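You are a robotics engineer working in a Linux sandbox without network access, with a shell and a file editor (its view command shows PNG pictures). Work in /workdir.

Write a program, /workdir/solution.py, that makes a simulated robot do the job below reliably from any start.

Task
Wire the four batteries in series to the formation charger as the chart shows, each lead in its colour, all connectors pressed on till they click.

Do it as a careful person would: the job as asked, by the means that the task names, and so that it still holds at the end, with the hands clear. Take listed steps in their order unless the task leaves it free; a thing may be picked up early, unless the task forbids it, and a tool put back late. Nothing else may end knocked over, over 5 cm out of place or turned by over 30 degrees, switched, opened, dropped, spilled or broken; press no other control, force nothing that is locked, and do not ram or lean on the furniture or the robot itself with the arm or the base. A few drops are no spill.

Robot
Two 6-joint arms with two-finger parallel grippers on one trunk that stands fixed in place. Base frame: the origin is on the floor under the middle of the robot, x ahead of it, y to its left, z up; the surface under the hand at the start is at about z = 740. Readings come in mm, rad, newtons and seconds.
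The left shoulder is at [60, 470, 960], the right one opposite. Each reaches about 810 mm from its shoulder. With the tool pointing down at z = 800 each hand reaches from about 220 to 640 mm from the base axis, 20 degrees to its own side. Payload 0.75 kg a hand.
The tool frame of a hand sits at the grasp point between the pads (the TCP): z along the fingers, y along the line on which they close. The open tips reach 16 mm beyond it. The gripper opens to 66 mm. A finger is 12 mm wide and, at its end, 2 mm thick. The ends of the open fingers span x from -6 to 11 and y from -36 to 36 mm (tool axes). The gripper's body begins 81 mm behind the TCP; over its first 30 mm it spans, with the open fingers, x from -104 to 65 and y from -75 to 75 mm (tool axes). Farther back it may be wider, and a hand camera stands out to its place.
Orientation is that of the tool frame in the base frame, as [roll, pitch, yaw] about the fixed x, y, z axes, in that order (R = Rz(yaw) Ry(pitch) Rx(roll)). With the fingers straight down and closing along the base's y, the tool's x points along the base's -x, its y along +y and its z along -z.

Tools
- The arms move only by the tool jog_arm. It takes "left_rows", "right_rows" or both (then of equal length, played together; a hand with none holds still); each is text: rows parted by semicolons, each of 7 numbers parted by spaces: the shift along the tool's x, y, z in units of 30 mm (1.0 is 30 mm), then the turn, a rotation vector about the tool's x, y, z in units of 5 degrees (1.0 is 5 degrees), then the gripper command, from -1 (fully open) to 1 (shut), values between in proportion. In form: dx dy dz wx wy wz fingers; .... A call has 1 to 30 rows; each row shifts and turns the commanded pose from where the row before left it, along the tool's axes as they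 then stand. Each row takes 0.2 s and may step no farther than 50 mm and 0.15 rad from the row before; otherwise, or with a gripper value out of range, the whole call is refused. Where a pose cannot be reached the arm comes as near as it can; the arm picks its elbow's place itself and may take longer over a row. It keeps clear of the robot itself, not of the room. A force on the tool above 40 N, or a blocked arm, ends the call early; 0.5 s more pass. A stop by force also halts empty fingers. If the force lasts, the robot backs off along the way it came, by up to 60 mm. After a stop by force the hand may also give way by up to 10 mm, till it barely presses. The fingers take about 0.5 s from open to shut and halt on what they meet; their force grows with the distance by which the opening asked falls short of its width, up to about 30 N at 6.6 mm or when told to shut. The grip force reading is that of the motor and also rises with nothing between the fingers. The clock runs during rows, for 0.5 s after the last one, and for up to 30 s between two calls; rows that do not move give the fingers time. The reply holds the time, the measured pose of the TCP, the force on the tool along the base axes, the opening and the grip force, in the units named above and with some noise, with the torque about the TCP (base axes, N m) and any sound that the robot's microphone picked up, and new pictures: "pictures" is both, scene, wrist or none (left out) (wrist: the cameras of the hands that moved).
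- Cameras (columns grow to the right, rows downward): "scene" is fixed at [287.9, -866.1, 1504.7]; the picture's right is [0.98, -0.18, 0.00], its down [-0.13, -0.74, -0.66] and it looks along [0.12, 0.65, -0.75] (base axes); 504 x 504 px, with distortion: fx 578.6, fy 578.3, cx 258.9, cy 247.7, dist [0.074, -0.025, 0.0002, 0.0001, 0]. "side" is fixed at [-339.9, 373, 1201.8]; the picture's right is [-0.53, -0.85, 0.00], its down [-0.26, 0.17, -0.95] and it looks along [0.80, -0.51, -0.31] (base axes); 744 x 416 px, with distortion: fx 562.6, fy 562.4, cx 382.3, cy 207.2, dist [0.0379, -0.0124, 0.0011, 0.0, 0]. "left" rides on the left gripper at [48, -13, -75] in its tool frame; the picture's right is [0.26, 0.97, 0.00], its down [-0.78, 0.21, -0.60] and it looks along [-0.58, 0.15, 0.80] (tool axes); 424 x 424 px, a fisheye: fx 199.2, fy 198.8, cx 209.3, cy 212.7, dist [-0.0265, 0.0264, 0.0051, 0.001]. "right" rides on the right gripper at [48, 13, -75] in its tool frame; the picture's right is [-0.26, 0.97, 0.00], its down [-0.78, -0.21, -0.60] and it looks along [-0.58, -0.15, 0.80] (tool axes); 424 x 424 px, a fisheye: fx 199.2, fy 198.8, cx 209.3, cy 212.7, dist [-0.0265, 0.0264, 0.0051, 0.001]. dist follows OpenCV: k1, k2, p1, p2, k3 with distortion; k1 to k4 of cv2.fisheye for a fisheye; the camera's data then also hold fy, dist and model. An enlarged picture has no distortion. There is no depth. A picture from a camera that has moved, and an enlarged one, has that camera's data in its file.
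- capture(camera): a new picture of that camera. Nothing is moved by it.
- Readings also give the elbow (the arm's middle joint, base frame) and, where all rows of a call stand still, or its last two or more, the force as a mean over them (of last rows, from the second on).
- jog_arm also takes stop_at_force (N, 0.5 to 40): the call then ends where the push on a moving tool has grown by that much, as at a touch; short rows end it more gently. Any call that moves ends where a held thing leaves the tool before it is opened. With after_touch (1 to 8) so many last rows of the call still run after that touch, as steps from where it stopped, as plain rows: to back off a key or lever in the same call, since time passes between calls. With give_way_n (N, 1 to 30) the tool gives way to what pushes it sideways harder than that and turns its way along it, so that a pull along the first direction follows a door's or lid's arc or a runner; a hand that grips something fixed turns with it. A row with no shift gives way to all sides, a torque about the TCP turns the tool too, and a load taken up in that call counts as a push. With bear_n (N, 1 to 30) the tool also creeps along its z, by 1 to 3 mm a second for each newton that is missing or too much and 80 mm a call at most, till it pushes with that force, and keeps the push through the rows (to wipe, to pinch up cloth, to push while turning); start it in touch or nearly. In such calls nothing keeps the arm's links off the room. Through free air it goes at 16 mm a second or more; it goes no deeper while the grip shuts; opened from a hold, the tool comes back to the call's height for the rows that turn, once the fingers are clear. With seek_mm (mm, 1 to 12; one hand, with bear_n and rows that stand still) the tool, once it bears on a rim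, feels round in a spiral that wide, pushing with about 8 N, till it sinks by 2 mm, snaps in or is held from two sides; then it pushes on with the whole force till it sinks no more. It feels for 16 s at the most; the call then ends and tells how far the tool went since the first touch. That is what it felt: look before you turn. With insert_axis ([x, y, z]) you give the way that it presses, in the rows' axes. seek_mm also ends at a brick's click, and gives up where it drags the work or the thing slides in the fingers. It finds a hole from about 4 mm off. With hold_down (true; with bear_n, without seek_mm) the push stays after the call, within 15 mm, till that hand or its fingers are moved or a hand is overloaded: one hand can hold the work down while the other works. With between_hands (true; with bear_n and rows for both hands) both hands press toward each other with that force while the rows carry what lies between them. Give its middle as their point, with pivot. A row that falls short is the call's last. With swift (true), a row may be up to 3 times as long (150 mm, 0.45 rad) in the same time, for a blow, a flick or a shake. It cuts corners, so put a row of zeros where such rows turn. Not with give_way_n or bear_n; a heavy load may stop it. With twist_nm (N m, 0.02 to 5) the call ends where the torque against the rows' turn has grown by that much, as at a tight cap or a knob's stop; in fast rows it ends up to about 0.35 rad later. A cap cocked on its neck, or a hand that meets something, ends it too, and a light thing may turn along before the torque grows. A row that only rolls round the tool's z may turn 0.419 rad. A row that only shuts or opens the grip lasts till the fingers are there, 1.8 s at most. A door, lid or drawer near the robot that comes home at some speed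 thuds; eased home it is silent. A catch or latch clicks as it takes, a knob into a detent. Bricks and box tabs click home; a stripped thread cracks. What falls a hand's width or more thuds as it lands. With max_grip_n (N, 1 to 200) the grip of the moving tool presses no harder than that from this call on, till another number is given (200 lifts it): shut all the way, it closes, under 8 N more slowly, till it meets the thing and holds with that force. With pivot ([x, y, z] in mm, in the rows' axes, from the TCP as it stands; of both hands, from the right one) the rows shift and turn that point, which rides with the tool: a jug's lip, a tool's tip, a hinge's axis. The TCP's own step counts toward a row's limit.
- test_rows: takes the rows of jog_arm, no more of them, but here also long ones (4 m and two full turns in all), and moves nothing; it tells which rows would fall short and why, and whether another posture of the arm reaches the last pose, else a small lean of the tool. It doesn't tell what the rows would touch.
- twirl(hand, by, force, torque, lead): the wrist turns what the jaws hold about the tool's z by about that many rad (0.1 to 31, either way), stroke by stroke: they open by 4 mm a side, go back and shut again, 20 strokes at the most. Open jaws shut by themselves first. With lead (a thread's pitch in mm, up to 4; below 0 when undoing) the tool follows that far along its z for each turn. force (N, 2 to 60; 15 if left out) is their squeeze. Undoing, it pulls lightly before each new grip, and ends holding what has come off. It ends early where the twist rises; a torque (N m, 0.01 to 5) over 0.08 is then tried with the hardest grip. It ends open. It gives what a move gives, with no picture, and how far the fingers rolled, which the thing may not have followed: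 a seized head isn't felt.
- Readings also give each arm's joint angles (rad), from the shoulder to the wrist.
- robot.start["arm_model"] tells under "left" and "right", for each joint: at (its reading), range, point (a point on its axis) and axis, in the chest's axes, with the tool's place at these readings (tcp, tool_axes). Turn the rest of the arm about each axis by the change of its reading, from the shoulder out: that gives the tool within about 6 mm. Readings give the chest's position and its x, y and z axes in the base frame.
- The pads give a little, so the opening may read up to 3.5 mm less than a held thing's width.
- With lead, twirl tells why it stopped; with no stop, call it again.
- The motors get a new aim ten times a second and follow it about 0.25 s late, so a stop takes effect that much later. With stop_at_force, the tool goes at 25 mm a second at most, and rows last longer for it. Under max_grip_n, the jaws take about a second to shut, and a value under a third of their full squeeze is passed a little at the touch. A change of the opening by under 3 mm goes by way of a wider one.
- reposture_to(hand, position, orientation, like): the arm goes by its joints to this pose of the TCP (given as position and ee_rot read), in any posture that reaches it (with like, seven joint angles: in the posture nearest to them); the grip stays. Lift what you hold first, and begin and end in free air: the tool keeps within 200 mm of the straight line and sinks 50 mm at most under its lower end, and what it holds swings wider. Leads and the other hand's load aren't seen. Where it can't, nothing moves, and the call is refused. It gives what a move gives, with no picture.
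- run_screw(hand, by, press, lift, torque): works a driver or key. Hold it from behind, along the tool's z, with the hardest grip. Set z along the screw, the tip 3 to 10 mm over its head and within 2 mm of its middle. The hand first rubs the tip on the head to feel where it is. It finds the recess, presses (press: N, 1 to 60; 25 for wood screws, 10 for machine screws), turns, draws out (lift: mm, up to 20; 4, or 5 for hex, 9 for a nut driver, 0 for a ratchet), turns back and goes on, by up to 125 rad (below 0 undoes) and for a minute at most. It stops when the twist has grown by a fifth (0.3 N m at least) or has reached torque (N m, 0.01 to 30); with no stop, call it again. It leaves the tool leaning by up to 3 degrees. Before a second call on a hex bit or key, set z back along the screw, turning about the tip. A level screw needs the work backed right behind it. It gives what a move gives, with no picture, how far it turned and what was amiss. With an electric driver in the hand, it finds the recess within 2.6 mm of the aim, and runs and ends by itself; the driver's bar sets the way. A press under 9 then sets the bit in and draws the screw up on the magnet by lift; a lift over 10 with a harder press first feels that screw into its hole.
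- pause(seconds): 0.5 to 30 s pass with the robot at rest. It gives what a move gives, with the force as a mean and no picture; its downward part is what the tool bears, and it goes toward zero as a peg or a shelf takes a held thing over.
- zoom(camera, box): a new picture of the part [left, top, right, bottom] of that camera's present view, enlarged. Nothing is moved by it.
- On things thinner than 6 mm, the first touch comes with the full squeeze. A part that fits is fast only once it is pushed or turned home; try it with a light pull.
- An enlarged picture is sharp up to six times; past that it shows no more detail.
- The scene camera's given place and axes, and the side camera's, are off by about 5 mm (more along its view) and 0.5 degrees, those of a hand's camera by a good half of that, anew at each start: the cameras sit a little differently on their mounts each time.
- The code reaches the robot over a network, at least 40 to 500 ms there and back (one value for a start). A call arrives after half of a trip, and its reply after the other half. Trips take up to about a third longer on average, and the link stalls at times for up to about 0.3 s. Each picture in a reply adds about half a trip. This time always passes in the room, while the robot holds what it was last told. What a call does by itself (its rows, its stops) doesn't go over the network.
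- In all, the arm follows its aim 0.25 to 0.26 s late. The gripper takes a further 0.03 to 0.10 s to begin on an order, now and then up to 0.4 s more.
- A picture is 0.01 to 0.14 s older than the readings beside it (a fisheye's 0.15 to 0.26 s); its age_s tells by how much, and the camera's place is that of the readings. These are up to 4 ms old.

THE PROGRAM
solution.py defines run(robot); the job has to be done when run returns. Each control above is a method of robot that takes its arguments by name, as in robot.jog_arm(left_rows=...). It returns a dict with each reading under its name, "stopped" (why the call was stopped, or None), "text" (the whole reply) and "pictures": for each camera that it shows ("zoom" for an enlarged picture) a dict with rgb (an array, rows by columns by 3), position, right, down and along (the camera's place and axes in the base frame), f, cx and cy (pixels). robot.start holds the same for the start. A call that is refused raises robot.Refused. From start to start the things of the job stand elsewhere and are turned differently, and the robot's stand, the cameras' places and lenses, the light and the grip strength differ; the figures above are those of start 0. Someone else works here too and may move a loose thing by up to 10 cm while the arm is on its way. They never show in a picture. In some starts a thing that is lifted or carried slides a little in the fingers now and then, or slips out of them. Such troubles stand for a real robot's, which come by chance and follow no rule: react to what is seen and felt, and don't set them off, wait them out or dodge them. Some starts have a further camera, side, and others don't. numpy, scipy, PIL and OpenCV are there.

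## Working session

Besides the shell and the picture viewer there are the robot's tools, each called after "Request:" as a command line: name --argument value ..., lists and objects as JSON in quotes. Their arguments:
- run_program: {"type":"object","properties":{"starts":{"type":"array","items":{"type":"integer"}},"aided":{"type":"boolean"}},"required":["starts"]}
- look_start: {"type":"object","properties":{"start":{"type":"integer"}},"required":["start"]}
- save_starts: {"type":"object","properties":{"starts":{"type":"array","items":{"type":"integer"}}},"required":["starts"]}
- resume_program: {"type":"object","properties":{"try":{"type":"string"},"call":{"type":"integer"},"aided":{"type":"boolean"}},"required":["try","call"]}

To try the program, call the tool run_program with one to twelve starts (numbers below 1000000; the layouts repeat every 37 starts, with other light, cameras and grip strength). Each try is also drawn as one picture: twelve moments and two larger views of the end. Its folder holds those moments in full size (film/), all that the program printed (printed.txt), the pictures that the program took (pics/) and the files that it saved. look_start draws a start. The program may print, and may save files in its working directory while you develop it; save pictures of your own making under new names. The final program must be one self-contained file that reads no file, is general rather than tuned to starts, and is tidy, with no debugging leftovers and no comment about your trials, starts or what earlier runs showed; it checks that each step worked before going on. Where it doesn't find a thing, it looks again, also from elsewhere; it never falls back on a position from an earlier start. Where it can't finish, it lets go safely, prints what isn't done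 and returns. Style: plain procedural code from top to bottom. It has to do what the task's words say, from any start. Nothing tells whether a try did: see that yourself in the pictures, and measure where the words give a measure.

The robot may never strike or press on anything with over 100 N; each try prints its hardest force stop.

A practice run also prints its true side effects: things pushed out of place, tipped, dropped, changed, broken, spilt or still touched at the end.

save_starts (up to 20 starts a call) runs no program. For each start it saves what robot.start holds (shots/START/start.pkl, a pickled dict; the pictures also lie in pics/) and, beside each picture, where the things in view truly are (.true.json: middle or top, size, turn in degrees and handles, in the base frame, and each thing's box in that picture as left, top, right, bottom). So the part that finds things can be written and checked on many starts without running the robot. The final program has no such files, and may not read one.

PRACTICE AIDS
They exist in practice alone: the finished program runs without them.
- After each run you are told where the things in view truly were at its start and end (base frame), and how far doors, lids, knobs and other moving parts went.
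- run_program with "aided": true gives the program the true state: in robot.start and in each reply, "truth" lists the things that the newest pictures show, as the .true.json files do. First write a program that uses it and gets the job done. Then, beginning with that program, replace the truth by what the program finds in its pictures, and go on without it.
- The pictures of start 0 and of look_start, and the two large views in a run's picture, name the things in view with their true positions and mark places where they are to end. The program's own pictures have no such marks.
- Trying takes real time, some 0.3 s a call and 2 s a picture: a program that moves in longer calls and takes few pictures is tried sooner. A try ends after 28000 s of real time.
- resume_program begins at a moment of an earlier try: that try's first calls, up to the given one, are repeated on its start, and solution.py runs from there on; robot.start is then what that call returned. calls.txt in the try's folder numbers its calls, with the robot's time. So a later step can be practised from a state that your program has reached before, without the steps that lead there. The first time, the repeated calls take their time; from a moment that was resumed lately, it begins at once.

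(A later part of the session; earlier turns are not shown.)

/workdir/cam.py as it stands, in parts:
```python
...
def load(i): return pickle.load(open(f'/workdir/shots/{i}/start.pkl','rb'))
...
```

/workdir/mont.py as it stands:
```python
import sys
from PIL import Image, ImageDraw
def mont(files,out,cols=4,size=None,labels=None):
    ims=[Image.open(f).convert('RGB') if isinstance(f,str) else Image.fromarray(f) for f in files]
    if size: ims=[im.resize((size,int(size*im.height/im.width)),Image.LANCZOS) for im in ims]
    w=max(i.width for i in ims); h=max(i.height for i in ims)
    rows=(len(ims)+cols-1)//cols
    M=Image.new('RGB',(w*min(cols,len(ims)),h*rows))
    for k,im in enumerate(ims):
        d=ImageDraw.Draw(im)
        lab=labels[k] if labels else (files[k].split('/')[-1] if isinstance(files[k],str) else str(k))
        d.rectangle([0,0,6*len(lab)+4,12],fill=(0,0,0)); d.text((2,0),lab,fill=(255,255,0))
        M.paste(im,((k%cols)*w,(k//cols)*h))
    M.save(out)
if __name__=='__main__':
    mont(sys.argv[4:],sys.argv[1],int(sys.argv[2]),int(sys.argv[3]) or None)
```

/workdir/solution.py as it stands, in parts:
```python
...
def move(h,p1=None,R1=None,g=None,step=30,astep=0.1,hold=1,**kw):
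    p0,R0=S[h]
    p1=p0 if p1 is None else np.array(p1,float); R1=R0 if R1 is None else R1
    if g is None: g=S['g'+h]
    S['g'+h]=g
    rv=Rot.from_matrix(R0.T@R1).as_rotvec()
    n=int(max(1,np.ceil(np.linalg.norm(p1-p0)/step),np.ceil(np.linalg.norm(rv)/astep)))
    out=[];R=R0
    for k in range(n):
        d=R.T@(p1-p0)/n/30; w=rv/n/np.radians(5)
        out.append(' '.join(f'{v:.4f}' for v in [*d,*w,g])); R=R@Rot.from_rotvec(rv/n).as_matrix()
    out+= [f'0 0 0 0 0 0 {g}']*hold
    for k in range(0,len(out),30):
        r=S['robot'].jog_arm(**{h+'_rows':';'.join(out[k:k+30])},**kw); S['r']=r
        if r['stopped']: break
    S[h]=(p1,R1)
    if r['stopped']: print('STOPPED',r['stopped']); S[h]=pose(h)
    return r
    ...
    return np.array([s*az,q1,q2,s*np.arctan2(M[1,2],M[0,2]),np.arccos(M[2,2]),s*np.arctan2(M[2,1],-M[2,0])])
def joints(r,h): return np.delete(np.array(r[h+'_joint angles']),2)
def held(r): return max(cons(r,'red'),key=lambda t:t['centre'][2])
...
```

Request:
resume_program --try "009_start18" --call 26 --aided true

```text
start 18: the program ran to its end; ended at 71 s after 18 calls; force stops 1, the hardest at 49 N; side effects: none; picture: runs/010_start18/film.png
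truly, at the start (base frame, mm): red lead middle [382.0, 241.0, 749.0]; red connector middle [274.0, 216.0, 756.0], turned 62.0 degrees; red connector middle [478.0, 261.0, 756.0], turned -96.0 degrees; black lead middle [346.0, -329.0, 750.0]; black connector middle [274.0, -374.0, 756.0], turned 135.0 degrees; black connector middle [479.0, -329.0, 756.0], turned 170.0 degrees; black lead middle [399.0, -416.0, 755.0]; black connector middle [283.0, -428.0, 756.0], turned -71.0 degrees; black connector middle [488.0, -385.0, 756.0], turned -6.0 degrees; black lead middle [420.0, -480.0, 751.0]; black connector middle [328.0, -494.0, 756.0], turned -161.0 degrees; black connector middle [502.0, -487.0, 756.0], turned 13.0 degrees; blue lead middle [406.0, 312.0, 753.0]; blue connector middle [284.0, 273.0, 756.0], turned 9.0 degrees; blue connector middle [489.0, 315.0, 756.0], turned -34.0 degrees
truly, at the end (base frame, mm): red lead middle [421.0, 202.0, 817.0]; red connector middle [365.0, 117.0, 852.0], turned 96.0 degrees; red connector middle [498.0, 258.0, 751.0], turned -114.0 degrees; black lead middle [346.0, -329.0, 750.0]; black connector middle [274.0, -374.0, 756.0], turned 135.0 degrees; black connector middle [479.0, -329.0, 756.0], turned 170.0 degrees; black lead middle [399.0, -416.0, 755.0]; black connector middle [283.0, -428.0, 756.0], turned -71.0 degrees; black connector middle [488.0, -385.0, 756.0], turned -6.0 degrees; black lead middle [420.0, -480.0, 751.0]; black connector middle [328.0, -494.0, 756.0], turned -161.0 degrees; black connector middle [502.0, -487.0, 756.0], turned 13.0 degrees; blue lead middle [406.0, 312.0, 753.0]; blue connector middle [284.0, 273.0, 756.0], turned 9.0 degrees; blue connector middle [489.0, 315.0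, 756.0], turned -34.0 degrees; knurled thumb nut middle [350.0, -590.0, 750.0], turned -90.0 degrees
 47.8 cmd [362. 114. 915.] [364.7, 112.5, 932.0] [3.133, 0.037, 2.101] F [0.4, -0.9, 1.7] w 6.8 0.0 None []
 50.0 cmd [362. 114. 893.] [365.6, 111.3, 912.8] [3.133, 0.038, 2.1] F [0.2, -0.1, 2.4] w 6.8 0.0 None []
{'name': 'red connector', 'centre': [365.0, 116.0, 852.0], 'size': [22.0, 22.0, 33.0], 'yaw': 96.0, 'tilt': 14, 'foot_top_z': [832.0, 871.0]}
[362. 114. 890.] [365.6, 111.4, 908.8] [0.62, -0.79, 2.29] [365.0, 116.0, 852.0] 14 96.0
[362. 114. 887.] [365.0, 111.7, 904.9] [-0.25, -0.21, 1.91] [365.0, 116.0, 852.0] 14 96.0
[362. 114. 884.] [365.4, 111.3, 903.1] [0.57, -0.98, 1.96] [365.0, 116.0, 852.0] 14 96.0
[362. 114. 881.] [365.0, 111.8, 899.8] [0.66, -0.92, 2.12] [365.0, 116.0, 852.0] 14 96.0
[362. 114. 878.] [365.4, 111.5, 897.0] [0.66, -0.4, 2.08] [365.0, 116.0, 852.0] 14 96.0
[362. 114. 875.] [365.4, 111.3, 894.6] [0.85, -0.48, 2.0] [365.0, 116.0, 852.0] 14 96.0
[362. 114. 872.] [365.2, 111.2, 892.0] [0.84, -0.55, 2.29] [365.0, 116.0, 852.0] 14 96.0
[362. 114. 869.] [365.3, 111.4, 888.3] [0.41, -0.78, 2.29] [365.0, 116.0, 852.0] 14 96.0
[362. 114. 866.] [365.2, 111.0, 886.5] [0.12, 0.09, 4.85] [365.0, 116.0, 852.0] 14 96.0
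[362. 114. 863.] [366.1, 110.9, 886.3] [-1.46, 2.21, 8.04] [365.0, 116.0, 852.0] 16 96.0
[362. 114. 860.] [367.2, 110.0, 886.0] [-0.05, 1.38, 12.71] [366.0, 116.0, 851.0] 18 95.0
[362. 114. 857.] [368.0, 109.4, 885.8] [0.31, 1.02, 16.21] [366.0, 116.0, 851.0] 19 95.0
[362. 114. 854.] [368.7, 108.4, 885.7] [-1.37, 2.75, 20.36] [366.0, 115.0, 851.0] 22 94.0
[362. 114. 851.] [369.1, 108.0, 885.7] [-3.42, 5.18, 21.22] [367.0, 115.0, 851.0] 23 94.0
{'name': 'red connector', 'centre': [365.0, 117.0, 852.0], 'size': [22.0, 22.0, 33.0], 'yaw': 96.0, 'tilt': 12, 'foot_top_z': [833.0, 871.0]}
```

```bash
cd /workdir && ls runs/010_start18/pics | tail -8; python3 mont.py view/a.png 3 500 $(ls runs/010_start18/pics/*zoom*.png | tail -1) $(ls runs/010_start18/pics/*left.png | tail -2) $(ls runs/009_start92/pics/*left.png | tail -3)
```

```text
054_left.json
054_left.png
055_left.json
055_left.png
055_scene.json
055_scene.png
056_zoom.json
056_zoom.png
```

View /workdir/view/a.png

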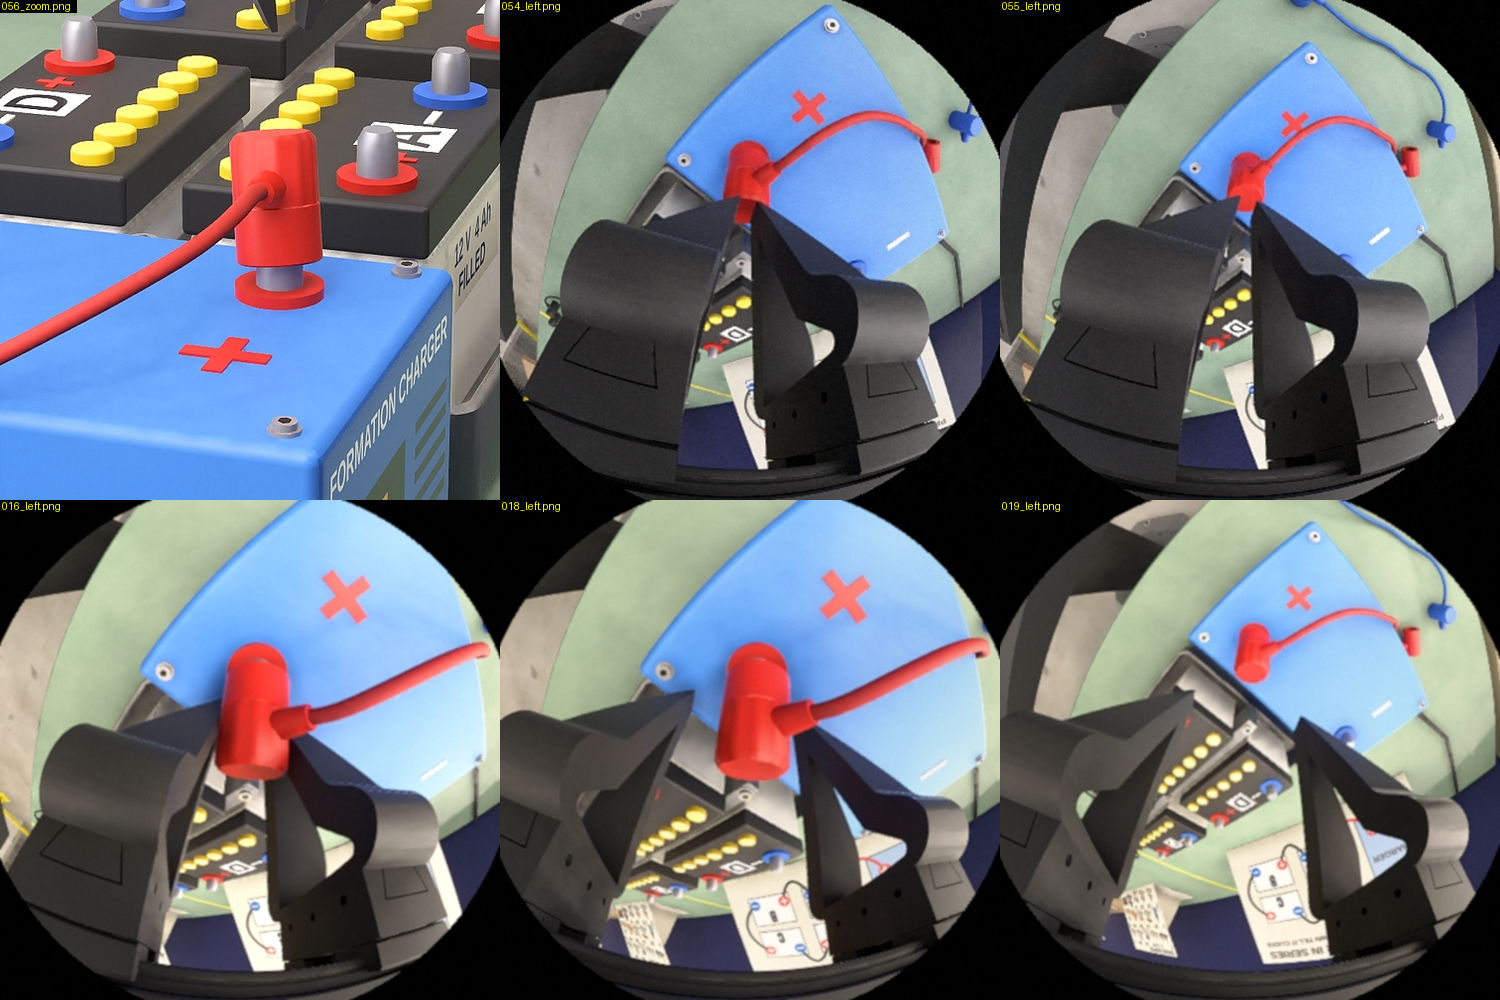

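```bash
cd /workdir && python3 - <<'E'
from cam import *
import collections
r=load(18)
print({k:(np.round(v,3).tolist() if k!='rgb' and not isinstance(v,str) else (v if isinstance(v,str) else v.shape)) for k,v in r['pictures']['left'].items()})
print(r['arm_model']['left'] if 0 else json.dumps(r['arm_model']['left'])[:900])
S=set()
for i in range(40):
    r=load(i); S.add(tuple(np.round(r['arm_model']['left']['joints'][0]['point']))+tuple(np.round(r['chest position'],-1)) if 'joints' in r['arm_model']['left'] else 0)
print(S)
for h in('left','right'):
  for i in (0,5,18):
    r=load(i); p=r['pictures'][h]; R=Rot.from_euler('xyz',r[h+'_ee_rot']).as_matrix()
    print(h,(R.T@(np.array(p['position'])-r[h+'_position'])).round(2),(np.array([p['right'],p['down'],p['along']])@R).round(4).tolist())
print(np.array([load(i)['left_position']+load(i)['right_position'] for i in range(37)]).round().astype(int).T)
E
```

```text
{'position': [303.1, 11.3, 1060.8], 'right': [-0.248, 0.968, 0.017], 'down': [0.783, 0.19, 0.592], 'along': [0.57, 0.161, -0.805], 'f': 199.2, 'cx': 209.3, 'cy': 212.7, 'fy': 198.8, 'dist': [-0.026, 0.026, 0.005, 0.001], 'model': 'fisheye', 'age_s': 0.199, 'rgb': (424, 424, 3)}
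{"at": [0.9917, 0.69185, 0.0, 0.77109, -0.00035, 1.69751, 0.98506], "range": [[-3.05433, 3.05433], [-1.81514, 1.22173], [0.0, 0.0], [0.03491, 3.10669], [-3.05433, 3.05433], [-1.8326, 2.19911], [-3.05433, 3.05433]], "point": [[60.0, 470.0, -48.1], [60.0, 470.0, 0.0], [60.0, 470.0, 0.0], [189.8, 271.4, 193.0], [298.7, 105.0, 214.5], [353.1, 21.8, 225.3], [352.0, 23.5, 120.6]], "axis": [[0.0, 0.0, -1.0], [0.837, 0.5473, 0.0], [0.0, 0.0, 0.0], [0.837, 0.5473, 0.0], [-0.5441, 0.8321, -0.1076], [0.8369, 0.5473, 0.0003], [0.0101, -0.016, 0.9998]], "slides": [false, false, false, false, false, false, false], "tcp": [351.1, 25.0, 25.6], "tool_axes": [[-0.9999, 0.0058, 0.0094], [0.006, 0.9999, 0.0159], [-0.0093, 0.0159, -0.9998]]}
{0}
left [ 47.98 -12.4  -75.03] [[0.2566, 0.9665, 0.0024], [-0.7757, 0.2074, -0.596], [-0.5765, 0.1511, 0.8029]]
left [ 48.47 -12.76 -74.84] [[0.2559, 0.9668, 0.001], [-0.7756, 0.2059, -0.5966], [-0.5769, 0.1519, 0.8026]]
left [ 48.68 -12.75 -74.87] [[0.2549, 0.967, -0.0], [-0.7762, 0.2047, -0.5964], [-0.5767, 0.152, 0.8027]]
right [ 47.88  12.61 -75.03] [[-0.2566, 0.9665, 0.0016], [-0.7754, -0.2049, -0.5973], [-0.5769, -0.1545, 0.8019]]
right [ 48.25  13.38 -75.01] [[-0.2562, 0.9666, 0.0021], [-0.7759, -0.2044, -0.5969], [-0.5765, -0.1545, 0.8024]]
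right [ 47.7   13.18 -75.25] [[-0.2575, 0.9663, 0.0], [-0.7752, -0.2065, -0.597], [-0.577, -0.1536, 0.8022]]
[[ 348  333  286  275  329  278  330  350  328  288  344  345  342  342  348  288  329  351  351  352  351  282  351  287  352  347  330  327  285  341  336  347  286  345  276  274  283]
 [  48  116   34   88  128   79  124   40  130    9   79   70   86   83   51   -9  127   19   25   -1   32   62   26   26    3   61  124  132   47   90  107   63   27   71   85   94   53]
 [1017 1039 1059 1063  987 1054  987 1032 1048 1061 1033  986 1021 1025  986 1023  987  986  986  985  986 1048 1011 1046  985 1034  987 1009 1072 1027  987 1014 1034 1033 1070 1066 1067]
 [ 331  329  306  319  295  297  310  446  311  331  285  421  335  414  333  319  326  345  335  358  352  401  380  299  391  328  329  332  307  449  320  365  404  422  264  317  341]
 [-254 -129 -343 -152 -194 -193 -168 -363 -168 -308 -210 -266 -250 -330 -253 -436 -134 -397 -250 -471 -225 -328 -392 -190 -334 -259 -125 -118 -175 -379 -150 -278 -418 -389 -117 -155 -241]
 [1082 1036 1036 1047 1092 1100 1058 1053 1076 1078 1116 1012 1095 1058 1108 1023 1050 1098 1063 1061 1036 1012 1072 1096 1064 1096 1035  987 1065 1041 1059 1025 1057 1012 1089 1055 1072]]
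```

```bash
cd /workdir && python3 - <<'E'
from cam import *
for h in('left','right'):
  P=[];A=[]
  for i in range(40):
    r=load(i); p=r['pictures'][h]; R=Rot.from_euler('xyz',r[h+'_ee_rot']).as_matrix()
    P.append(R.T@(np.array(p['position'])-r[h+'_position'])); A.append(np.array([p['right'],p['down'],p['along']])@R)
  np.set_printoptions(precision=4)
  print(h,np.mean(P,0),np.std(P,0),np.mean(A,0).tolist(),Rot.from_matrix(np.mean(A,0).T).as_rotvec())
print(set(tuple(load(i)['arm_model'][h]['point'][1]) for i in range(40) for h in('left','right')))
print(np.array([load(i)['chest position'] for i in range(40)]).std(0))
print(load(3)['pictures']['left']['position'],load(3)['pictures']['left']['right'],load(3)['pictures']['left']['dist'])
E
```

```text
left [ 48.1252 -12.7173 -74.9131] [0.4274 0.4467 0.1739] [[0.2559258719205788, 0.9667104963682052, 0.00010874342948970708], [-0.775697453488819, 0.20542169793233236, -0.5967341728668123], [-0.5768787997106276, 0.15263053785061995, 0.8024404845868671]] [-0.5437 -0.4187  1.2643]
right [ 48.2224  12.6847 -75.0441] [0.3696 0.415  0.1658] [[-0.2560648048155806, 0.9666607497595529, -6.45701454790724e-05], [-0.7758061231234261, -0.2055343730770985, -0.5965658381150876], [-0.57668243851033, -0.15271814502009562, 0.8025719626642797]] [-0.4481 -0.5822  1.7593]
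{(60.0, 470.0, 0.0), (60.0, -470.0, 0.0)}
[0.0829 0.1037 0.1151]
[ 227.8   74.8 1138.4] [-0.2509  0.9679  0.016 ] [-0.0265  0.0264  0.0051  0.001 ]
```

```bash
mkdir -p /workdir/src && cd /workdir/src && cat > a_base.py <<'E'
"""Wires four batteries in series to the formation charger.

Each arm first calibrates itself on the batteries' yellow vent caps. Then the program looks for the
connectors, picks them up one by one, presses each on its post till it clicks and checks the result.
Lengths are in mm and angles in rad; a pose is a 4 x 4 matrix.
"""
from types import SimpleNamespace as Record

import cv2
import numpy as np
from scipy.optimize import least_squares
from scipy.spatial import cKDTree
from scipy.spatial.transform import Rotation

TABLE = 740.0

# The battery tray and the charger, in their own frame: its origin is on the floor under the tray's middle.
CAPS = np.array([(x, side * (31 + 19.45 * k), 827.5) for x in (-22.9, 22.9) for side in (-1, 1) for k in range(6)])
POSTS = {'A+': (-62, 123), 'A-': (-62, 35.5), 'B+': (-62, -35.5), 'B-': (-62, -123), 'C+': (62, -123),
         'C-': (62, -35.5), 'D+': (62, 35.5), 'D-': (62, 123), 'charger+': (-62, 218.5), 'charger-': (62, 218.5)}
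POST_TOP, POST_FOOT = 843.0, 828.5
BLOCKS = [((-97, -162, TABLE), (97, 162, 777)), ((-84, -136, TABLE), (84, 136, 826)),
          ((-30, -150, TABLE), (30, 150, 831)), ((-98, 186, TABLE), (98, 314, 827))]

# The arms
JOINT_LOW = np.array([-2.95, -1.70, 0.42, -2.95, 0.25, -2.95])
JOINT_HIGH = np.array([2.95, 1.21, 2.90, 2.95, 2.10, 2.95])
UPPER_ARM, FOREARM, HAND = np.array([60.0, 0.0, 300.0]), 300.0, 199.7
JOINT_PLAY = np.array([0.001, 0.011, 0.007, 0.002, 0.003, 0.002])
FULL_OPENING = 66.0

world = Record(robot=None, reply=None, arms=[], fixture=None, matches=[])


# ---------------------------------------------------------------- geometry

def unit(v):
    return v / (np.linalg.norm(v, axis=-1, keepdims=True) + 1e-12)


def norm(v):
    return np.linalg.norm(v, axis=-1)


def turn(axis, angle):
    """Rotation matrices about the x, y or z axis (0, 1, 2)."""
    angle = np.asarray(angle, float)
    i, j = (axis + 1) % 3, (axis + 2) % 3
    R = np.zeros(angle.shape + (3, 3))
    R[..., axis, axis] = 1
    R[..., i, i] = R[..., j, j] = np.cos(angle)
    R[..., j, i] = np.sin(angle)
    R[..., i, j] = -np.sin(angle)
    return R


def pose(p=(0, 0, 0), R=np.eye(3)):
    p, R = np.asarray(p, float), np.asarray(R, float)
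    T = np.zeros(np.broadcast_shapes(p.shape[:-1], R.shape[:-2]) + (4, 4))
    T[..., :3, :3], T[..., :3, 3], T[..., 3, 3] = R, p, 1
    return T


def inverse(T):
    R = np.swapaxes(T[..., :3, :3], -1, -2)
    return pose(-(R @ T[..., :3, 3:])[..., 0], R)


def nudge(x):
    """The pose that a shift and a rotation vector make."""
    return pose(x[:3], Rotation.from_rotvec(x[3:6]).as_matrix())


def place(T, points):
    """Points of T's frame, given in the outer frame."""
    points = np.asarray(points, float)
    if points.ndim == 1:
        return T[..., :3, :3] @ points + T[..., :3, 3]
    return points @ np.swapaxes(T[..., :3, :3], -1, -2) + T[..., None, :3, 3]


def shifted(T, shift):
    return pose(T[..., :3, 3] + shift, T[..., :3, :3])


def combinations(*values):
    return [v.ravel() for v in np.meshgrid(*values, indexing='ij')]


# ---------------------------------------------------------------- kinematics

def chain(arm, q):
    """The elbow's and the wrist's place and the tool's pose at these joint angles."""
    upper = turn(2, arm.side * q[..., 0]) @ turn(1, q[..., 1])
    fore = upper @ turn(1, q[..., 2])
    R = fore @ turn(2, arm.side * q[..., 3]) @ turn(1, q[..., 4]) @ turn(2, arm.side * q[..., 5])
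    elbow = arm.shoulder + upper @ UPPER_ARM
    wrist = elbow + FOREARM * fore[..., 2]
    return elbow, wrist, pose(wrist + HAND * R[..., 2], R)


def forward(arm, q):
    return chain(arm, q)[2]


def solve(arm, T):
    """Joint angles for a tool pose; NaN where it is out of reach."""
    w = T[..., :3, 3] - HAND * T[..., :3, 2] - arm.shoulder
    upper, bend = norm(UPPER_ARM), np.arctan2(UPPER_ARM[0], UPPER_ARM[2])
    azimuth = np.arctan2(w[..., 1], w[..., 0])
    cosine = (norm(w) ** 2 - upper ** 2 - FOREARM ** 2) / (2 * upper * FOREARM)
    elbow = np.arccos(np.where(abs(cosine) <= 1, cosine, np.nan))
    lift = np.arctan2(norm(w[..., :2]), w[..., 2]) - np.arctan2(FOREARM * np.sin(elbow), upper + FOREARM * np.cos(elbow))
    M = np.swapaxes(turn(2, azimuth) @ turn(1, lift + elbow), -1, -2) @ T[..., :3, :3]
    return np.stack([arm.side * azimuth, lift - bend, elbow + bend, arm.side * np.arctan2(M[..., 1, 2], M[..., 0, 2]),
                     np.arccos(np.clip(M[..., 2, 2], -1, 1)), arm.side * np.arctan2(M[..., 2, 1], -M[..., 2, 0])], -1)


def slack(arm, q):
    """How far the joints are from their limits; negative where a pose can't be taken."""
    read = q - arm.offset
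    return np.nan_to_num(np.minimum(read - JOINT_LOW, JOINT_HIGH - read).min(-1), nan=-1.0)


def jacobian(arm, q):
    T, moved = forward(arm, q), forward(arm, q + 1e-5 * np.eye(6))
    spin = Rotation.from_matrix(moved[:, :3, :3] @ T[:3, :3].T).as_rotvec()
    return np.hstack([moved[:, :3, 3] - T[:3, 3], spin]).T / 1e-5


def new_arm(name, start):
    side = -1 if name == 'left' else 1
    right, along = unit(np.array([-0.256 * side, 0.9667, 0])), unit(np.array([-0.5768, -0.1527 * side, 0.8025]))
    down = unit(np.cross(along, right))
    mount = pose((48.2, 12.7 * side, -75), np.column_stack([np.cross(down, along), down, along]))
    shoulder = np.add(start['chest position'], start['arm_model'][name]['point'][1]).round()
    return Record(name=name, side=side, shoulder=shoulder, mount=mount, mount_error=np.zeros(6), offset=np.zeros(6),
                  read=None, aim=None, lag=np.zeros(6), play=JOINT_PLAY.copy(), opening=FULL_OPENING)


def joints(arm):
    """The true joint angles."""
    return arm.read + arm.offset


def tool(arm):
    return forward(arm, joints(arm))


# ---------------------------------------------------------------- motion

def note(reply):
    """Takes in the readings of a reply."""
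    world.reply = reply
    for arm in world.arms:
        R = Rotation.from_euler('xyz', reply[arm.name + '_ee_rot']).as_matrix()
        given = np.delete(reply[arm.name + '_joint angles'], 2)
        q = solve(arm, pose(reply[arm.name + '_position'], R))
        arm.read = q if np.all(abs(q - given) < 0.03) else given
    return reply


def resume(arm):
    """Sets the commanded pose anew, to where the arm stands."""
    reply = world.reply
    target = arm.read
    note(world.robot.reposture_to(hand=arm.name, position=reply[arm.name + '_position'], orientation=reply[arm.name + '_ee_rot'],
                                  like=reply[arm.name + '_joint angles']))
    arm.aim, arm.lag = target, np.zeros(6)


def send(arm, aims, rest=1, **options):
    """Jogs through these motor aims, one a row; tells whether all rows ran."""
    fingers = f'{1 - 2 * arm.opening / FULL_OPENING:.3f}'
    rows, T = [], forward(arm, arm.aim)
    for aim in aims:
        step = inverse(T) @ forward(arm, aim)
        spin = Rotation.from_matrix(step[:3, :3]).as_rotvec()
        parts = int(max(norm(step[:3, 3]) / 48, norm(spin) / 0.145)) + 1
        for part in range(parts):
            shift = Rotation.from_rotvec(-spin * part / parts).apply(step[:3, 3]) / parts
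            rows.append(' '.join(f'{v:.5f}' for v in [*shift / 30, *np.degrees(spin / parts) / 5]) + ' ' + fingers)
        T, arm.aim = T @ step, aim
    rows += ['0 0 0 0 0 0 ' + fingers] * rest
    for first in range(0, len(rows), 30):
        reply = note(world.robot.jog_arm(**{arm.name + '_rows': ';'.join(rows[first:first + 30])}, **options))
        if reply['stopped']:
            arm.aim, arm.lag = arm.read, np.zeros(6)
            return False
    return True


def follow(arm, path, speed=35.0, rest=1, **options):
    """Moves along a path of true joint angles at `speed` mm a row, with the aim ahead by the joints' friction."""
    path = np.vstack([joints(arm), path])
    T = forward(arm, path)
    spin = Rotation.from_matrix(np.swapaxes(T[:-1, :3, :3], 1, 2) @ T[1:, :3, :3]).magnitude()
    length = np.maximum(np.maximum(norm(np.diff(T[:, :3, 3], axis=0)) / speed, spin / 0.13), abs(np.diff(path, axis=0)).max(1) / 0.15)
    length = np.concatenate([[0], np.cumsum(length + 1e-9)])
    marks = np.linspace(0, length[-1], int(length[-1]) + 2)
    path = np.column_stack([np.interp(marks, length, column) for column in path.T])
    aims, before = [], arm.read
    for step, q in zip(np.diff(path, axis=0), path[1:]):
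        arm.lag = np.where(abs(step) > 0.0004, np.sign(step) * arm.play, arm.lag)
        aims.append(q - arm.offset + arm.lag)
    if not send(arm, aims, rest, **options):
        return False
    trail = (arm.aim - arm.read) * np.sign(arm.lag)
    learnt = (abs(step) > 0.0004) & (abs(arm.read - before) > 0.002) & (trail > -0.003) & (trail < 0.03)
    arm.play = np.where(learnt, (arm.play + 2 * trail) / 3, arm.play)
    return True


def grip(arm, opening, rest=2):
    arm.opening = opening
    send(arm, [], rest)
    return world.reply[arm.name + '_width']


# ---------------------------------------------------------------- cameras

def picture_of(arm, picture):
    """A picture of the hand's camera, with the joint angles that were read for it."""
    camera = pose(picture['position'], Rotation.from_matrix(np.column_stack([picture[k] for k in ('right', 'down', 'along')])).as_matrix())
    view = Record(arm=arm, rgb=np.asarray(picture['rgb']), read=solve(arm, camera @ inverse(arm.mount)),
                  focal=np.array([picture['f'], picture.get('fy', picture['f'])]), middle=np.array([picture['cx'], picture['cy']]),
                  fisheye=np.array(picture['dist']) if picture.get('model') == 'fisheye' else None,
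                  width=world.reply[arm.name + '_width'])
    aim_view(view)
    return view


def aim_view(view):
    view.tool = forward(view.arm, view.read + view.arm.offset)
    view.pose = view.tool @ view.arm.mount @ nudge(view.arm.mount_error)


def capture(arm):
    return picture_of(arm, world.robot.capture(camera=arm.name)['pictures'][arm.name])


def bent(view, angle):
    k, square = view.fisheye, angle * angle
    return angle * (1 + square * (k[0] + square * (k[1] + square * (k[2] + square * k[3]))))


def pixels(view, local):
    """Where points given in the camera's axes lie in the picture."""
    if view.fisheye is None:
        return local[..., :2] / np.maximum(local[..., 2:], 1e-3) * view.focal + view.middle
    radius = norm(local[..., :2]) + 1e-9
    return local[..., :2] * (bent(view, np.arctan2(radius, local[..., 2])) / radius)[..., None] * view.focal + view.middle


def project(view, points):
    return pixels(view, (points - view.pose[:3, 3]) @ view.pose[:3, :3])


def rays(view, uv):
    """The directions, in the base frame, in which these pixels look."""
    xy = (np.asarray(uv, float) - view.middle) / view.focal
    if view.fisheye is None:
        local = unit(np.concatenate([xy, np.ones_like(xy[..., :1])], -1))
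    else:
        angles = np.linspace(0, 1.6, 400)
        angle = np.interp(norm(xy), bent(view, angles), angles)[..., None]
        local = np.concatenate([unit(xy) * np.sin(angle), np.cos(angle)], -1)
    return local @ view.pose[:3, :3].T


def on_level(view, uv, z):
    direction = rays(view, uv)
    return view.pose[:3, 3] + direction * ((z - view.pose[2, 3]) / np.minimum(direction[..., 2], -1e-3))[..., None]


E
cat > b_cal.py <<'E'
# ---------------------------------------------------------------- calibration

def find_caps(view):
    """The middles of the yellow spots that are as large as a vent cap."""
    rgb = view.rgb.astype(np.float32)
    yellow = np.minimum(rgb[..., 0], rgb[..., 1]) - rgb[..., 2]
    peak = cv2.dilate(cv2.GaussianBlur(yellow, (0, 0), 0.8), np.ones((9, 9)))
    mask = (yellow > 0.15 * (rgb.max(2) + 10)) & (yellow > 25) & (yellow > 0.55 * peak)
    _, _, stats, uv = cv2.connectedComponentsWithStats(mask.astype(np.uint8), connectivity=4)
    uv, area = uv[1:], stats[1:, 4]
    steep = np.clip(-rays(view, uv)[:, 2], 0.01, 1)
    distance = (view.pose[2, 3] - CAPS[0, 2]) / steep
    expected = (133 * steep + 39 * np.sqrt(1 - steep ** 2)) * (view.focal[0] / distance) ** 2
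    return uv[(steep > 0.4) & (area > 6) & (area > 0.55 * expected) & (area < 1.9 * expected)]


def match_caps(view, reach):
    """Pairs the yellow spots with the pattern of caps, within `reach` of where it is expected."""
    uv = find_caps(view)
    if len(uv) < 12:
        return None
    frame = pose() if world.fixture is None else world.fixture
    spots = place(inverse(frame), on_level(view, uv, CAPS[0, 2]))[:, :2]
    tree = cKDTree(spots)
    scale, angle, spot, cap = combinations(np.linspace(0.88, 1.12, 5), np.radians(np.arange(-24, 25, 3)), np.arange(len(uv)), [0, 6, 12, 18])
    R = turn(2, angle)[:, :2, :2] * scale[:, None, None]
    guesses = (CAPS[None, :, :2] - CAPS[cap, None, :2]) @ np.swapaxes(R, 1, 2) + spots[spot, None]
    guesses = guesses[norm(guesses.mean(1)) < reach]
    if not len(guesses):
        return None
    distance, nearest = tree.query(guesses)
    best = None
    for k in np.argsort(-np.clip(1 - (distance / 7) ** 2, 0, 1).sum(1))[:40:4]:
        good, partner, x = distance[k] < 7, nearest[k], np.zeros(6)
        caps = place(frame, np.column_stack([CAPS[:, :2] + guesses[k].mean(0), CAPS[:, 2]]))
        middle = caps.mean(0)
        for tolerance in (5, 3, 2):
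            if good.sum() < 8:
                break
            x = least_squares(lambda x: np.append(project(view, middle + place(nudge(x), caps[good] - middle)) - uv[partner[good]],
                                                  x / (100, 100, 50, 0.3, 0.3, 1)), x, loss='soft_l1').x
            moved = middle + place(nudge(x), caps - middle)
            miss, partner = cKDTree(rays(view, uv)).query(unit(moved - view.pose[:3, 3]))
            good = miss * norm(moved - view.pose[:3, 3]) < tolerance
        else:
            if best is None or good.sum() > len(best.caps):
                best = Record(view=view, caps=CAPS[good], uv=uv[partner[good]], middle=moved.mean(0), weight=1.0)
    return best if best is not None and len(best.caps) >= 12 else None


def calibrate():
    """Fits the joints' offsets, the cameras' mounts and the tray's place to all caps seen so far."""
    spread = np.concatenate([np.tile([0.04] * 6 + [2.0] * 3 + [0.005] * 3, 2), [300, 300, 0.02]])
    prior = np.concatenate([np.zeros(24), world.matches[0].middle[:2], [0]])

    def misses(x):
        for arm, part in zip(world.arms, (x[:12], x[12:24])):
            arm.offset, arm.mount_error = part[:6].copy(), part[6:].copy()
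        world.fixture = pose((x[24], x[25], 0), turn(2, x[26]))
        for match in world.matches:
            aim_view(match.view)
            match.miss = project(match.view, place(world.fixture, match.caps)) - match.uv
        return np.concatenate([match.weight * match.miss.ravel() / 0.4 for match in world.matches] + [(x - prior) / spread])

    misses(least_squares(misses, prior, x_scale=spread, loss='soft_l1').x)


E
cat > dev.py <<'E'
import os,re,pickle,time
np.set_printoptions(precision=2,suppress=True,linewidth=200)
def startno():
    m=re.search(r'start(\d+)',os.getcwd()); return int(m.group(1)) if m else 0
DOWN=np.diag([-1.,1,-1])
def ori(yaw,tilt,roll=0): return turn(2,np.radians(yaw))@turn(1,-np.radians(tilt))@turn(0,np.radians(roll))@DOWN
def boot(robot):
    world.robot=robot; world.arms=[new_arm(h,robot.start) for h in('left','right')]; world.matches=[]; world.fixture=None
    note(robot.start)
    for a in world.arms: resume(a)
def cons(r,col=''): return [t for t in r['truth'] if t['name'].endswith(col+' connector')]
E
cat > exp.py <<'E'
def spot(arm,target,yaw,tilt,roll,d):
    az=np.degrees(np.arctan2(*(target-arm.shoulder)[1::-1])); R=ori(az+yaw,tilt,roll)
    P=arm.mount[:3,3]+d*unit(np.array([-0.3,-0.1*arm.side,0.95]))
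    return solve(arm,pose(target-R@P,R))
def run(robot):
    boot(robot); log=[]
    for a in world.arms:
        print(a.name,'aim-read',(a.aim-a.read)*1000)
        follow(a,[solve(a,pose([330,-420*a.side,1020],ori(0,0)))])
    for a in world.arms[::-1]:
        if world.fixture is None:
            follow(a,[solve(a,pose([400,-150,1000],ori(20,5)))],rest=2); v=capture(a); m=match_caps(v,2000); print('first',m and (len(m.caps),m.middle))
            world.matches.append(m); calibrate()
        for yaw,tilt,roll,d in [(0,15,0,230),(0,30,0,190),(45,15,15,190),(45,0,-10,190),(-45,15,-15,190),(-45,0,15,180),(0,-10,0,170),(90,10,0,200),(-90,10,0,200),(0,20,20,150),(0,35,-20,170)]:
            tgt=place(world.fixture,[0,-25*a.side,827])
            for extra in range(0,45,5):
                q=spot(a,tgt,yaw,tilt+extra*np.cos(np.radians(yaw)),roll+0*extra,d)
                if slack(a,q)>0: break
            else: print('skip',yaw,tilt); continue
            follow(a,[q],rest=2); v=capture(a); t0=time.process_time(); m=match_caps(v,70)
            if m: world.matches.append(m); calibrate()
            print(a.name,yaw,tilt,extra,m and (len(m.caps),np.sqrt((m.miss**2).mean()).round(2)),'off',np.degrees(a.offset).round(1),a.mount_error[:3].round(1),world.fixture[:2,3].round(1),np.degrees(world.fixture[1,0]).round(2),'play',(a.play*1000).round(1),f'{time.process_time()-t0:.1f}s')
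        rng=np.random.default_rng(1); T=pose([430,-280*a.side,930],ori(-20*-a.side,0)); follow(a,[solve(a,T)])
        for k in range(24):
            T=shifted(T,unit(rng.normal(size=3))*[10,3,1][k%3]); q=solve(a,T); follow(a,[q],rest=1); r=world.reply
            e=tool(a)[:3,3]-T[:3,3]; print(k,e.round(1),((joints(a)-q)*1000).round(1),((a.aim-a.read)*1000).round(1),(a.play*1000).round(1))
            log.append((a.name,a.aim,a.read,{k:v for k,v in r.items() if k not in('pictures','truth','text')}))
        follow(a,[solve(a,pose([330,-420*a.side,1020],ori(0,0)))])
    pickle.dump((log,[(m.view.arm.name,m.view.read,m.view.rgb,m.caps,m.uv) for m in world.matches]),open('log.pkl','wb'))
E
cat > ../build.sh <<'E'
#!/bin/bash
cd /workdir/src; cat [a-c]_*.py $( ls [d-z]_*.py 2>/dev/null | grep -v z_run) > ../core.py; cat ../core.py dev.py ${1:-exp.py} > ../solution.py; python3 -m pyflakes ../solution.py 2>/dev/null | head; python3 -c "import ast;ast.parse(open('../solution.py').read())"
E
chmod +x ../build.sh; ../build.sh
```

```text
(no output)
```

Request:
run_program --starts '[18,33]'

```text
start 18: the program ran to its end; ended at 143 s after 96 calls; force stops 0; side effects: none; picture: runs/011_start18/film.png
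truly, at the start (base frame, mm): red lead middle [382.0, 241.0, 749.0]; red connector middle [274.0, 216.0, 756.0], turned 62.0 degrees; red connector middle [478.0, 261.0, 756.0], turned -96.0 degrees; black lead middle [346.0, -329.0, 750.0]; black connector middle [274.0, -374.0, 756.0], turned 135.0 degrees; black connector middle [479.0, -329.0, 756.0], turned 170.0 degrees; black lead middle [399.0, -416.0, 755.0]; black connector middle [283.0, -428.0, 756.0], turned -71.0 degrees; black connector middle [488.0, -385.0, 756.0], turned -6.0 degrees; black lead middle [420.0, -480.0, 751.0]; black connector middle [328.0, -494.0, 756.0], turned -161.0 degrees; black connector middle [502.0, -487.0, 756.0], turned 13.0 degrees; blue lead middle [406.0, 312.0, 753.0]; blue connector middle [284.0, 273.0, 756.0], turned 9.0 degrees; blue connector middle [489.0, 315.0, 756.0], turned -34.0 degrees
truly, at the end (base frame, mm): red lead middle [382.0, 241.0, 749.0]; red connector middle [274.0, 216.0, 756.0], turned 62.0 degrees; red connector middle [478.0, 261.0, 756.0], turned -96.0 degrees; black lead middle [346.0, -329.0, 750.0]; black connector middle [274.0, -374.0, 756.0], turned 135.0 degrees; black connector middle [479.0, -329.0, 756.0], turned 170.0 degrees; black lead middle [399.0, -416.0, 755.0]; black connector middle [283.0, -428.0, 756.0], turned -71.0 degrees; black connector middle [488.0, -385.0, 756.0], turned -6.0 degrees; black lead middle [420.0, -480.0, 751.0]; black connector middle [328.0, -494.0, 756.0], turned -161.0 degrees; black connector middle [502.0, -487.0, 756.0], turned 13.0 degrees; blue lead middle [406.0, 312.0, 753.0]; blue connector middle [284.0, 273.0, 756.0], turned 9.0 degrees; blue connector middle [489.0, 315.0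, 756.0], turned -34.0 degrees; knurled thumb nut middle [350.0, -590.0, 750.0], turned -90.0 degrees
.1 -31.8 -11.3   0.7  -0.2   2.9] [ 2.2 26.2  8.4  0.8 -0.  -1.4]
4 [-2.5 -0.3 -3.4] [ 3.3  4.5  5.5 -0.   1.9 -0.6] [ -1.1 -30.7   2.9   1.   -1.9  -0.8] [ 0.  26.2  4.7  0.8 -1.3  0.1]
5 [-1.9 -1.  -0. ] [ 4.3  1.  -1.4 -0.5  8.4  0.5] [ -4.3 -27.2  -3.3   1.4  -7.1  -0.5] [ 0.  26.2  3.8  0.8 -1.3  0.1]
6 [-1.5  1.7 -2.2] [-2.9  0.7  6.7  1.5  0.4 -9.3] [  3.  -26.8  -2.9  -0.7   0.8   9.4] [ 2.  26.6 -0.7 -0.2  0.1  6.3]
7 [-0.8  0.4 -1.9] [ 0.   1.2  5.  -0.2 -3.2  1.2] [ -2.  -27.8  -4.3   0.4   3.3   5. ] [ 2.  27.4 -0.7 -0.2  0.1  5.4]
8 [-1.2  1.4 -0.5] [-1.8 -1.4  3.9  0.   2.5  4.3] [  3.8 -26.   -3.2   0.2  -2.4   1.1] [ 2.  26.4 -0.7 -0.2 -1.6  2.6]
9 [ 0.8  0.3 -0.9] [-1.6  5.6 -4.8  0.1  4.2  1.5] [  3.6 -32.1   4.2   0.1  -2.6  -4. ] [ 2.  26.4 -0.7 -0.2 -2.3  3.5]
10 [ -3.4   2.  -14.2] [-0.3 28.6 10.4 -1.   1.3 -7.9] [ 2.3 -2.1 -9.7  1.2  0.9  4.3] [ 2.   7.4 -0.7 -0.2 -2.3  3.5]
11 [ -2.8   1.5 -12.4] [-0.3 21.9 13.3 -0.1 -6.   0.9] [ -1.7 -29.3 -12.6  -0.2   3.8   2.7] [ 2.  22.  -0.7 -0.2 -2.3  3. ]
12 [-4.3  0.9 -7. ] [ 3.7  6.6 15.7 -1.2 -2.8  3.1] [ -1.7 -28.5 -15.    0.9   0.5  -0.2] [-0.4 26.3 -0.7 -0.2 -1.1  0.9]
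13 [-3.8  2.8 -4.3] [-1.8 -0.5 15.9  0.3 -0.2 -0.8] [  1.4 -25.9 -15.2  -0.6  -2.1   1.7] [-0.4 26.3 -0.7 -0.2 -1.1  0.9]
14 [ -4.7   1.7 -15.7] [ 1.5 29.3 14.4  0.7 -0.1  2.3] [ -1.9  -2.9 -13.7  -0.9  -0.9  -1.4] [ 1.1  6.8 -0.7 -0.2 -1.1 -0.6]
15 [-2.8 -0.9 -6.2] [ 5.5 12.2  4.6 -0.3  1.6  6.9] [ -6.6 -19.   -3.9   0.5  -0.5  -6.2] [ 1.1 15.  -0.7 -0.2 -0.7 -0.6]
16 [-3.  -0.4 -6. ] [ 4.6  9.2  8.1 -0.6 -0.9  6. ] [ -5.7 -24.1  -7.4   0.9   0.3  -5.4] [ 4.2 21.1 -0.7 -0.2 -0.7 -0.6]
17 [-2.   0.3 -4. ] [1.5 7.8 2.9 0.3 4.5 2.7] [ -5.7 -28.9  -2.2  -0.5  -3.8  -2. ] [ 5.2 26.3 -0.7 -0.2 -0.7 -1.6]
18 [ -5.    0.7 -15.9] [ 4.9 31.4 11.1 -1.4  3.2 -2.7] [  0.3  -5.1 -10.5   1.2  -3.9   1.1] [ 1.9 26.3 -0.7 -0.2  2.4 -1.2]
19 [-3.1  2.2 -5.3] [-0.5  4.7 11.9 -1.4  1.  -0.9] [  2.4 -31.  -11.2   1.2  -3.4  -0.3] [ 1.9 26.3 -0.7 -0.2  3.  -0.2]
20 [-3.   1.8 -3.7] [ 0.5  2.9  9.  -1.8  3.7  0.2] [  1.4 -29.2  -8.3   1.5  -6.8  -1.4] [ 1.9 26.3 -0.7 -0.2  3.  -0.2]
21 [ 1.2 -0.1 -0.9] [ 0.3  8.4 -9.  -3.3  7.3 -1.3] [  1.6 -34.7   8.4   3.1 -10.4   1.1] [ 1.7 26.3 -0.7 -0.2  7.9 -0.8]
22 [ 2.1 -0.6  0.1] [-0.1  3.  -4.7 -2.2 -3.9  1. ] [ -1.6 -29.3   4.    2.   -4.   -0.2] [ 1.6 28.3 -0.7 -0.2  5.3 -0.8]
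23 [ 0.2 -0.7  0.4] [ 1.9  0.1 -1.4 -1.5 -0.4  1.8] [ -3.6 -28.4   0.7   1.3   5.7  -1. ] [ 1.6 28.4 -0.7 -0.2  5.5 -0.8]

start 33: the program ran to its end; ended at 117 s after 88 calls; force stops 1, the hardest at 51 N; side effects: none; picture: runs/011_start33/film.png
truly, at the start (base frame, mm): red lead middle [454.0, 194.0, 751.0]; red connector middle [376.0, 165.0, 756.0], turned -122.0 degrees; red connector middle [578.0, 212.0, 756.0], turned -154.0 degrees; black lead middle [517.0, -443.0, 758.0]; black connector middle [514.0, -349.0, 756.0], turned 8.0 degrees; black connector middle [441.0, -518.0, 756.0], turned -31.0 degrees; black lead middle [475.0, -456.0, 753.0]; black connector middle [384.0, -480.0, 756.0], turned 147.0 degrees; black connector middle [589.0, -433.0, 756.0], turned -93.0 degrees; black lead middle [471.0, -463.0, 749.0]; black connector middle [374.0, -533.0, 756.0], turned 40.0 degrees; black connector middle [579.0, -489.0, 756.0], turned 151.0 degrees; blue lead middle [481.0, 242.0, 757.0]; blue connector middle [383.0, 221.0, 756.0], turned -109.0 degrees; blue connector middle [589.0, 265.0, 756.0], turned 102.0 degrees; knurled thumb nut middle [450.0, -640.0, 750.0], turned -90.0 degrees
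truly, at the end (base frame, mm): red lead middle [454.0, 194.0, 751.0]; red connector middle [376.0, 165.0, 756.0], turned -122.0 degrees; red connector middle [578.0, 212.0, 756.0], turned -154.0 degrees; black lead middle [517.0, -443.0, 758.0]; black connector middle [514.0, -349.0, 756.0], turned 8.0 degrees; black connector middle [441.0, -518.0, 756.0], turned -31.0 degrees; black lead middle [475.0, -456.0, 753.0]; black connector middle [384.0, -480.0, 756.0], turned 147.0 degrees; black connector middle [589.0, -433.0, 756.0], turned -93.0 degrees; black lead middle [471.0, -463.0, 749.0]; black connector middle [374.0, -533.0, 756.0], turned 40.0 degrees; black connector middle [579.0, -489.0, 756.0], turned 151.0 degrees; blue lead middle [481.0, 242.0, 757.0]; blue connector middle [383.0, 221.0, 756.0], turned -109.0 degrees; blue connector middle [589.0, 265.0, 756.0], turned 102.0 degrees; knurled thumb nut middle [450.0, -640.0, 750.0], turned -90.0 degrees
   -1.9  51.7  16.  -54.5  -0.8] [ 12.   -9.1 -23.4 -31.5  28.4  17.8] [11.7  9.7 28.3 15.5 26.  17.5]
5 [-3.1 -2.4 -2. ] [  0.3  -4.5  13.9  17.9 -11.2   2.8] [ 10.8  14.3 -42.2 -33.4  37.2  14.2] [11.7  9.7 28.3 15.5 26.  17.5]
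6 [-16.3   3.2 -13.4] [ 3.7 -5.3 56.2 15.9 -4.9  4.7] [  8.   -4.4 -27.9 -31.4  31.   12.8] [ 9.2  6.2 28.3 15.5 26.  14.4]
7 [-1.   5.6 -2.7] [-17.7  -5.3  17.3  13.6  -8.4 -22. ] [  8.5  -0.8 -45.6 -29.1  34.5   7.5] [ 9.2  2.6 28.3 24.5 26.  14.4]
8 [-2.3  0.4 -1.6] [ 0.  -3.6 10.7  3.5 -4.5 -1. ] [  9.2   6.2 -39.  -28.   30.5  15.4] [ 9.2  2.6 28.3 26.9 26.  15.1]
9 [-13.8   6.1 -15.9] [ 1.3  4.  51.9  0.8 -4.2  4. ] [  7.9  -6.6 -23.6 -27.7  30.2  11.1] [ 9.2  5.3 28.3 27.4 26.  12.4]
10 [ 1.1  7.4 -0.9] [-18.3  -5.3  10.7   0.8  -4.6 -23.5] [  9.1  10.6 -39.  -28.2  30.6  11.1] [ 9.2  5.3 28.3 27.4 26.  12.4]
11 [-1.1  1.4  0.1] [-2.5 -6.4  8.7  1.  -4.6 -5.8] [ 11.7  11.7 -37.  -28.4  30.6  18.2] [10.9  5.3 28.3 27.4 26.  16.2]
12 [-0.5  0.1  1.3] [-0.1 -8.3  7.   1.1 -7.1 -3.4] [ 11.   13.6 -35.3 -28.5  33.2  19.6] [11.  10.8 28.3 27.4 26.  18.5]
13 [-1.2  0.9 -0.8] [-0.6 -2.3  5.9  0.1 -1.1  5.5] [ 11.6  13.1 -34.2 -27.5  27.1  13. ] [11.4 12.3 28.3 27.4 26.8 14.8]
14 [-1.5  0.6 -1.1] [ -0.8  -2.1   6.8   2.5  -2.1 -25.5] [ 12.2  14.5 -35.1 -30.   28.8  10.6] [11.9 12.3 28.3 27.4 26.8 14.8]
15 [ -0.4   9.4 -13.6] [-20.9  -3.1  53.3   1.4 -58.7   0.1] [  8.9  15.4 -25.  -28.9  32.   14.7] [11.9 14.3 28.3 27.4 26.8 14.7]
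16 [-1.   0.6 -2.1] [ -1.8  -0.7   8.6   3.3  -7.2 -30. ] [ 13.7  15.1 -36.9 -30.7  34.   15.2] [13.1 14.8 28.3 27.4 26.8 14.7]
17 [-0.3 -0.4  3.1] [  0.2 -10.2   3.5   2.1  -3.8  -3.5] [ 12.9  -4.6 -31.8 -29.5  30.5  18.3] [13.1  8.  28.3 27.4 26.8 17.1]
18 [-2.2  0.2 -0.5] [  1.  -11.   17.7   2.2 -15.2  -2.6] [ 12.1  19.  -46.  -29.7  42.   19.7] [12.5 15.4 28.3 27.4 26.8 18.9]
19 [-1.4  1.4 -2.6] [ -1.8  -2.9  13.5   1.1 -10.1   3.9] [ 14.2  18.3 -41.8 -28.5  36.9  14.9] [13.6 17.3 28.3 27.4 26.8 16.2]
20 [-1.8  0.5 -1.9] [  0.3  -3.3  11.4   1.5  -7.5 -24.1] [ 13.3  20.7 -39.7 -28.9  34.2   7.9] [13.6 17.3 28.3 27.4 26.8 16.2]
21 [ -5.   -0.4 -11.1] [  7.4  -8.8  52.4  -1.2 -59.1   8.4] [  6.3  -8.5 -24.1 -26.3  32.4   7.8] [ 8.7 11.5 28.3 26.7 26.8 10.6]
22 [-2.6 -2.5 -1. ] [-18.2  -7.2  15.   58.  -15.5 -29.3] [  9.4  18.6 -43.3 -31.3  42.3  18.7] [ 8.7 16.2 28.3 26.7 26.8 10.6]
23 [-0.9  0.9 -2.8] [-1.8 -0.1 10.   2.1 -9.5 -1.7] [ 10.6  16.3 -38.3 -28.8  36.2  12.4] [10.  16.3 28.3 28.1 26.8 11.8]
```

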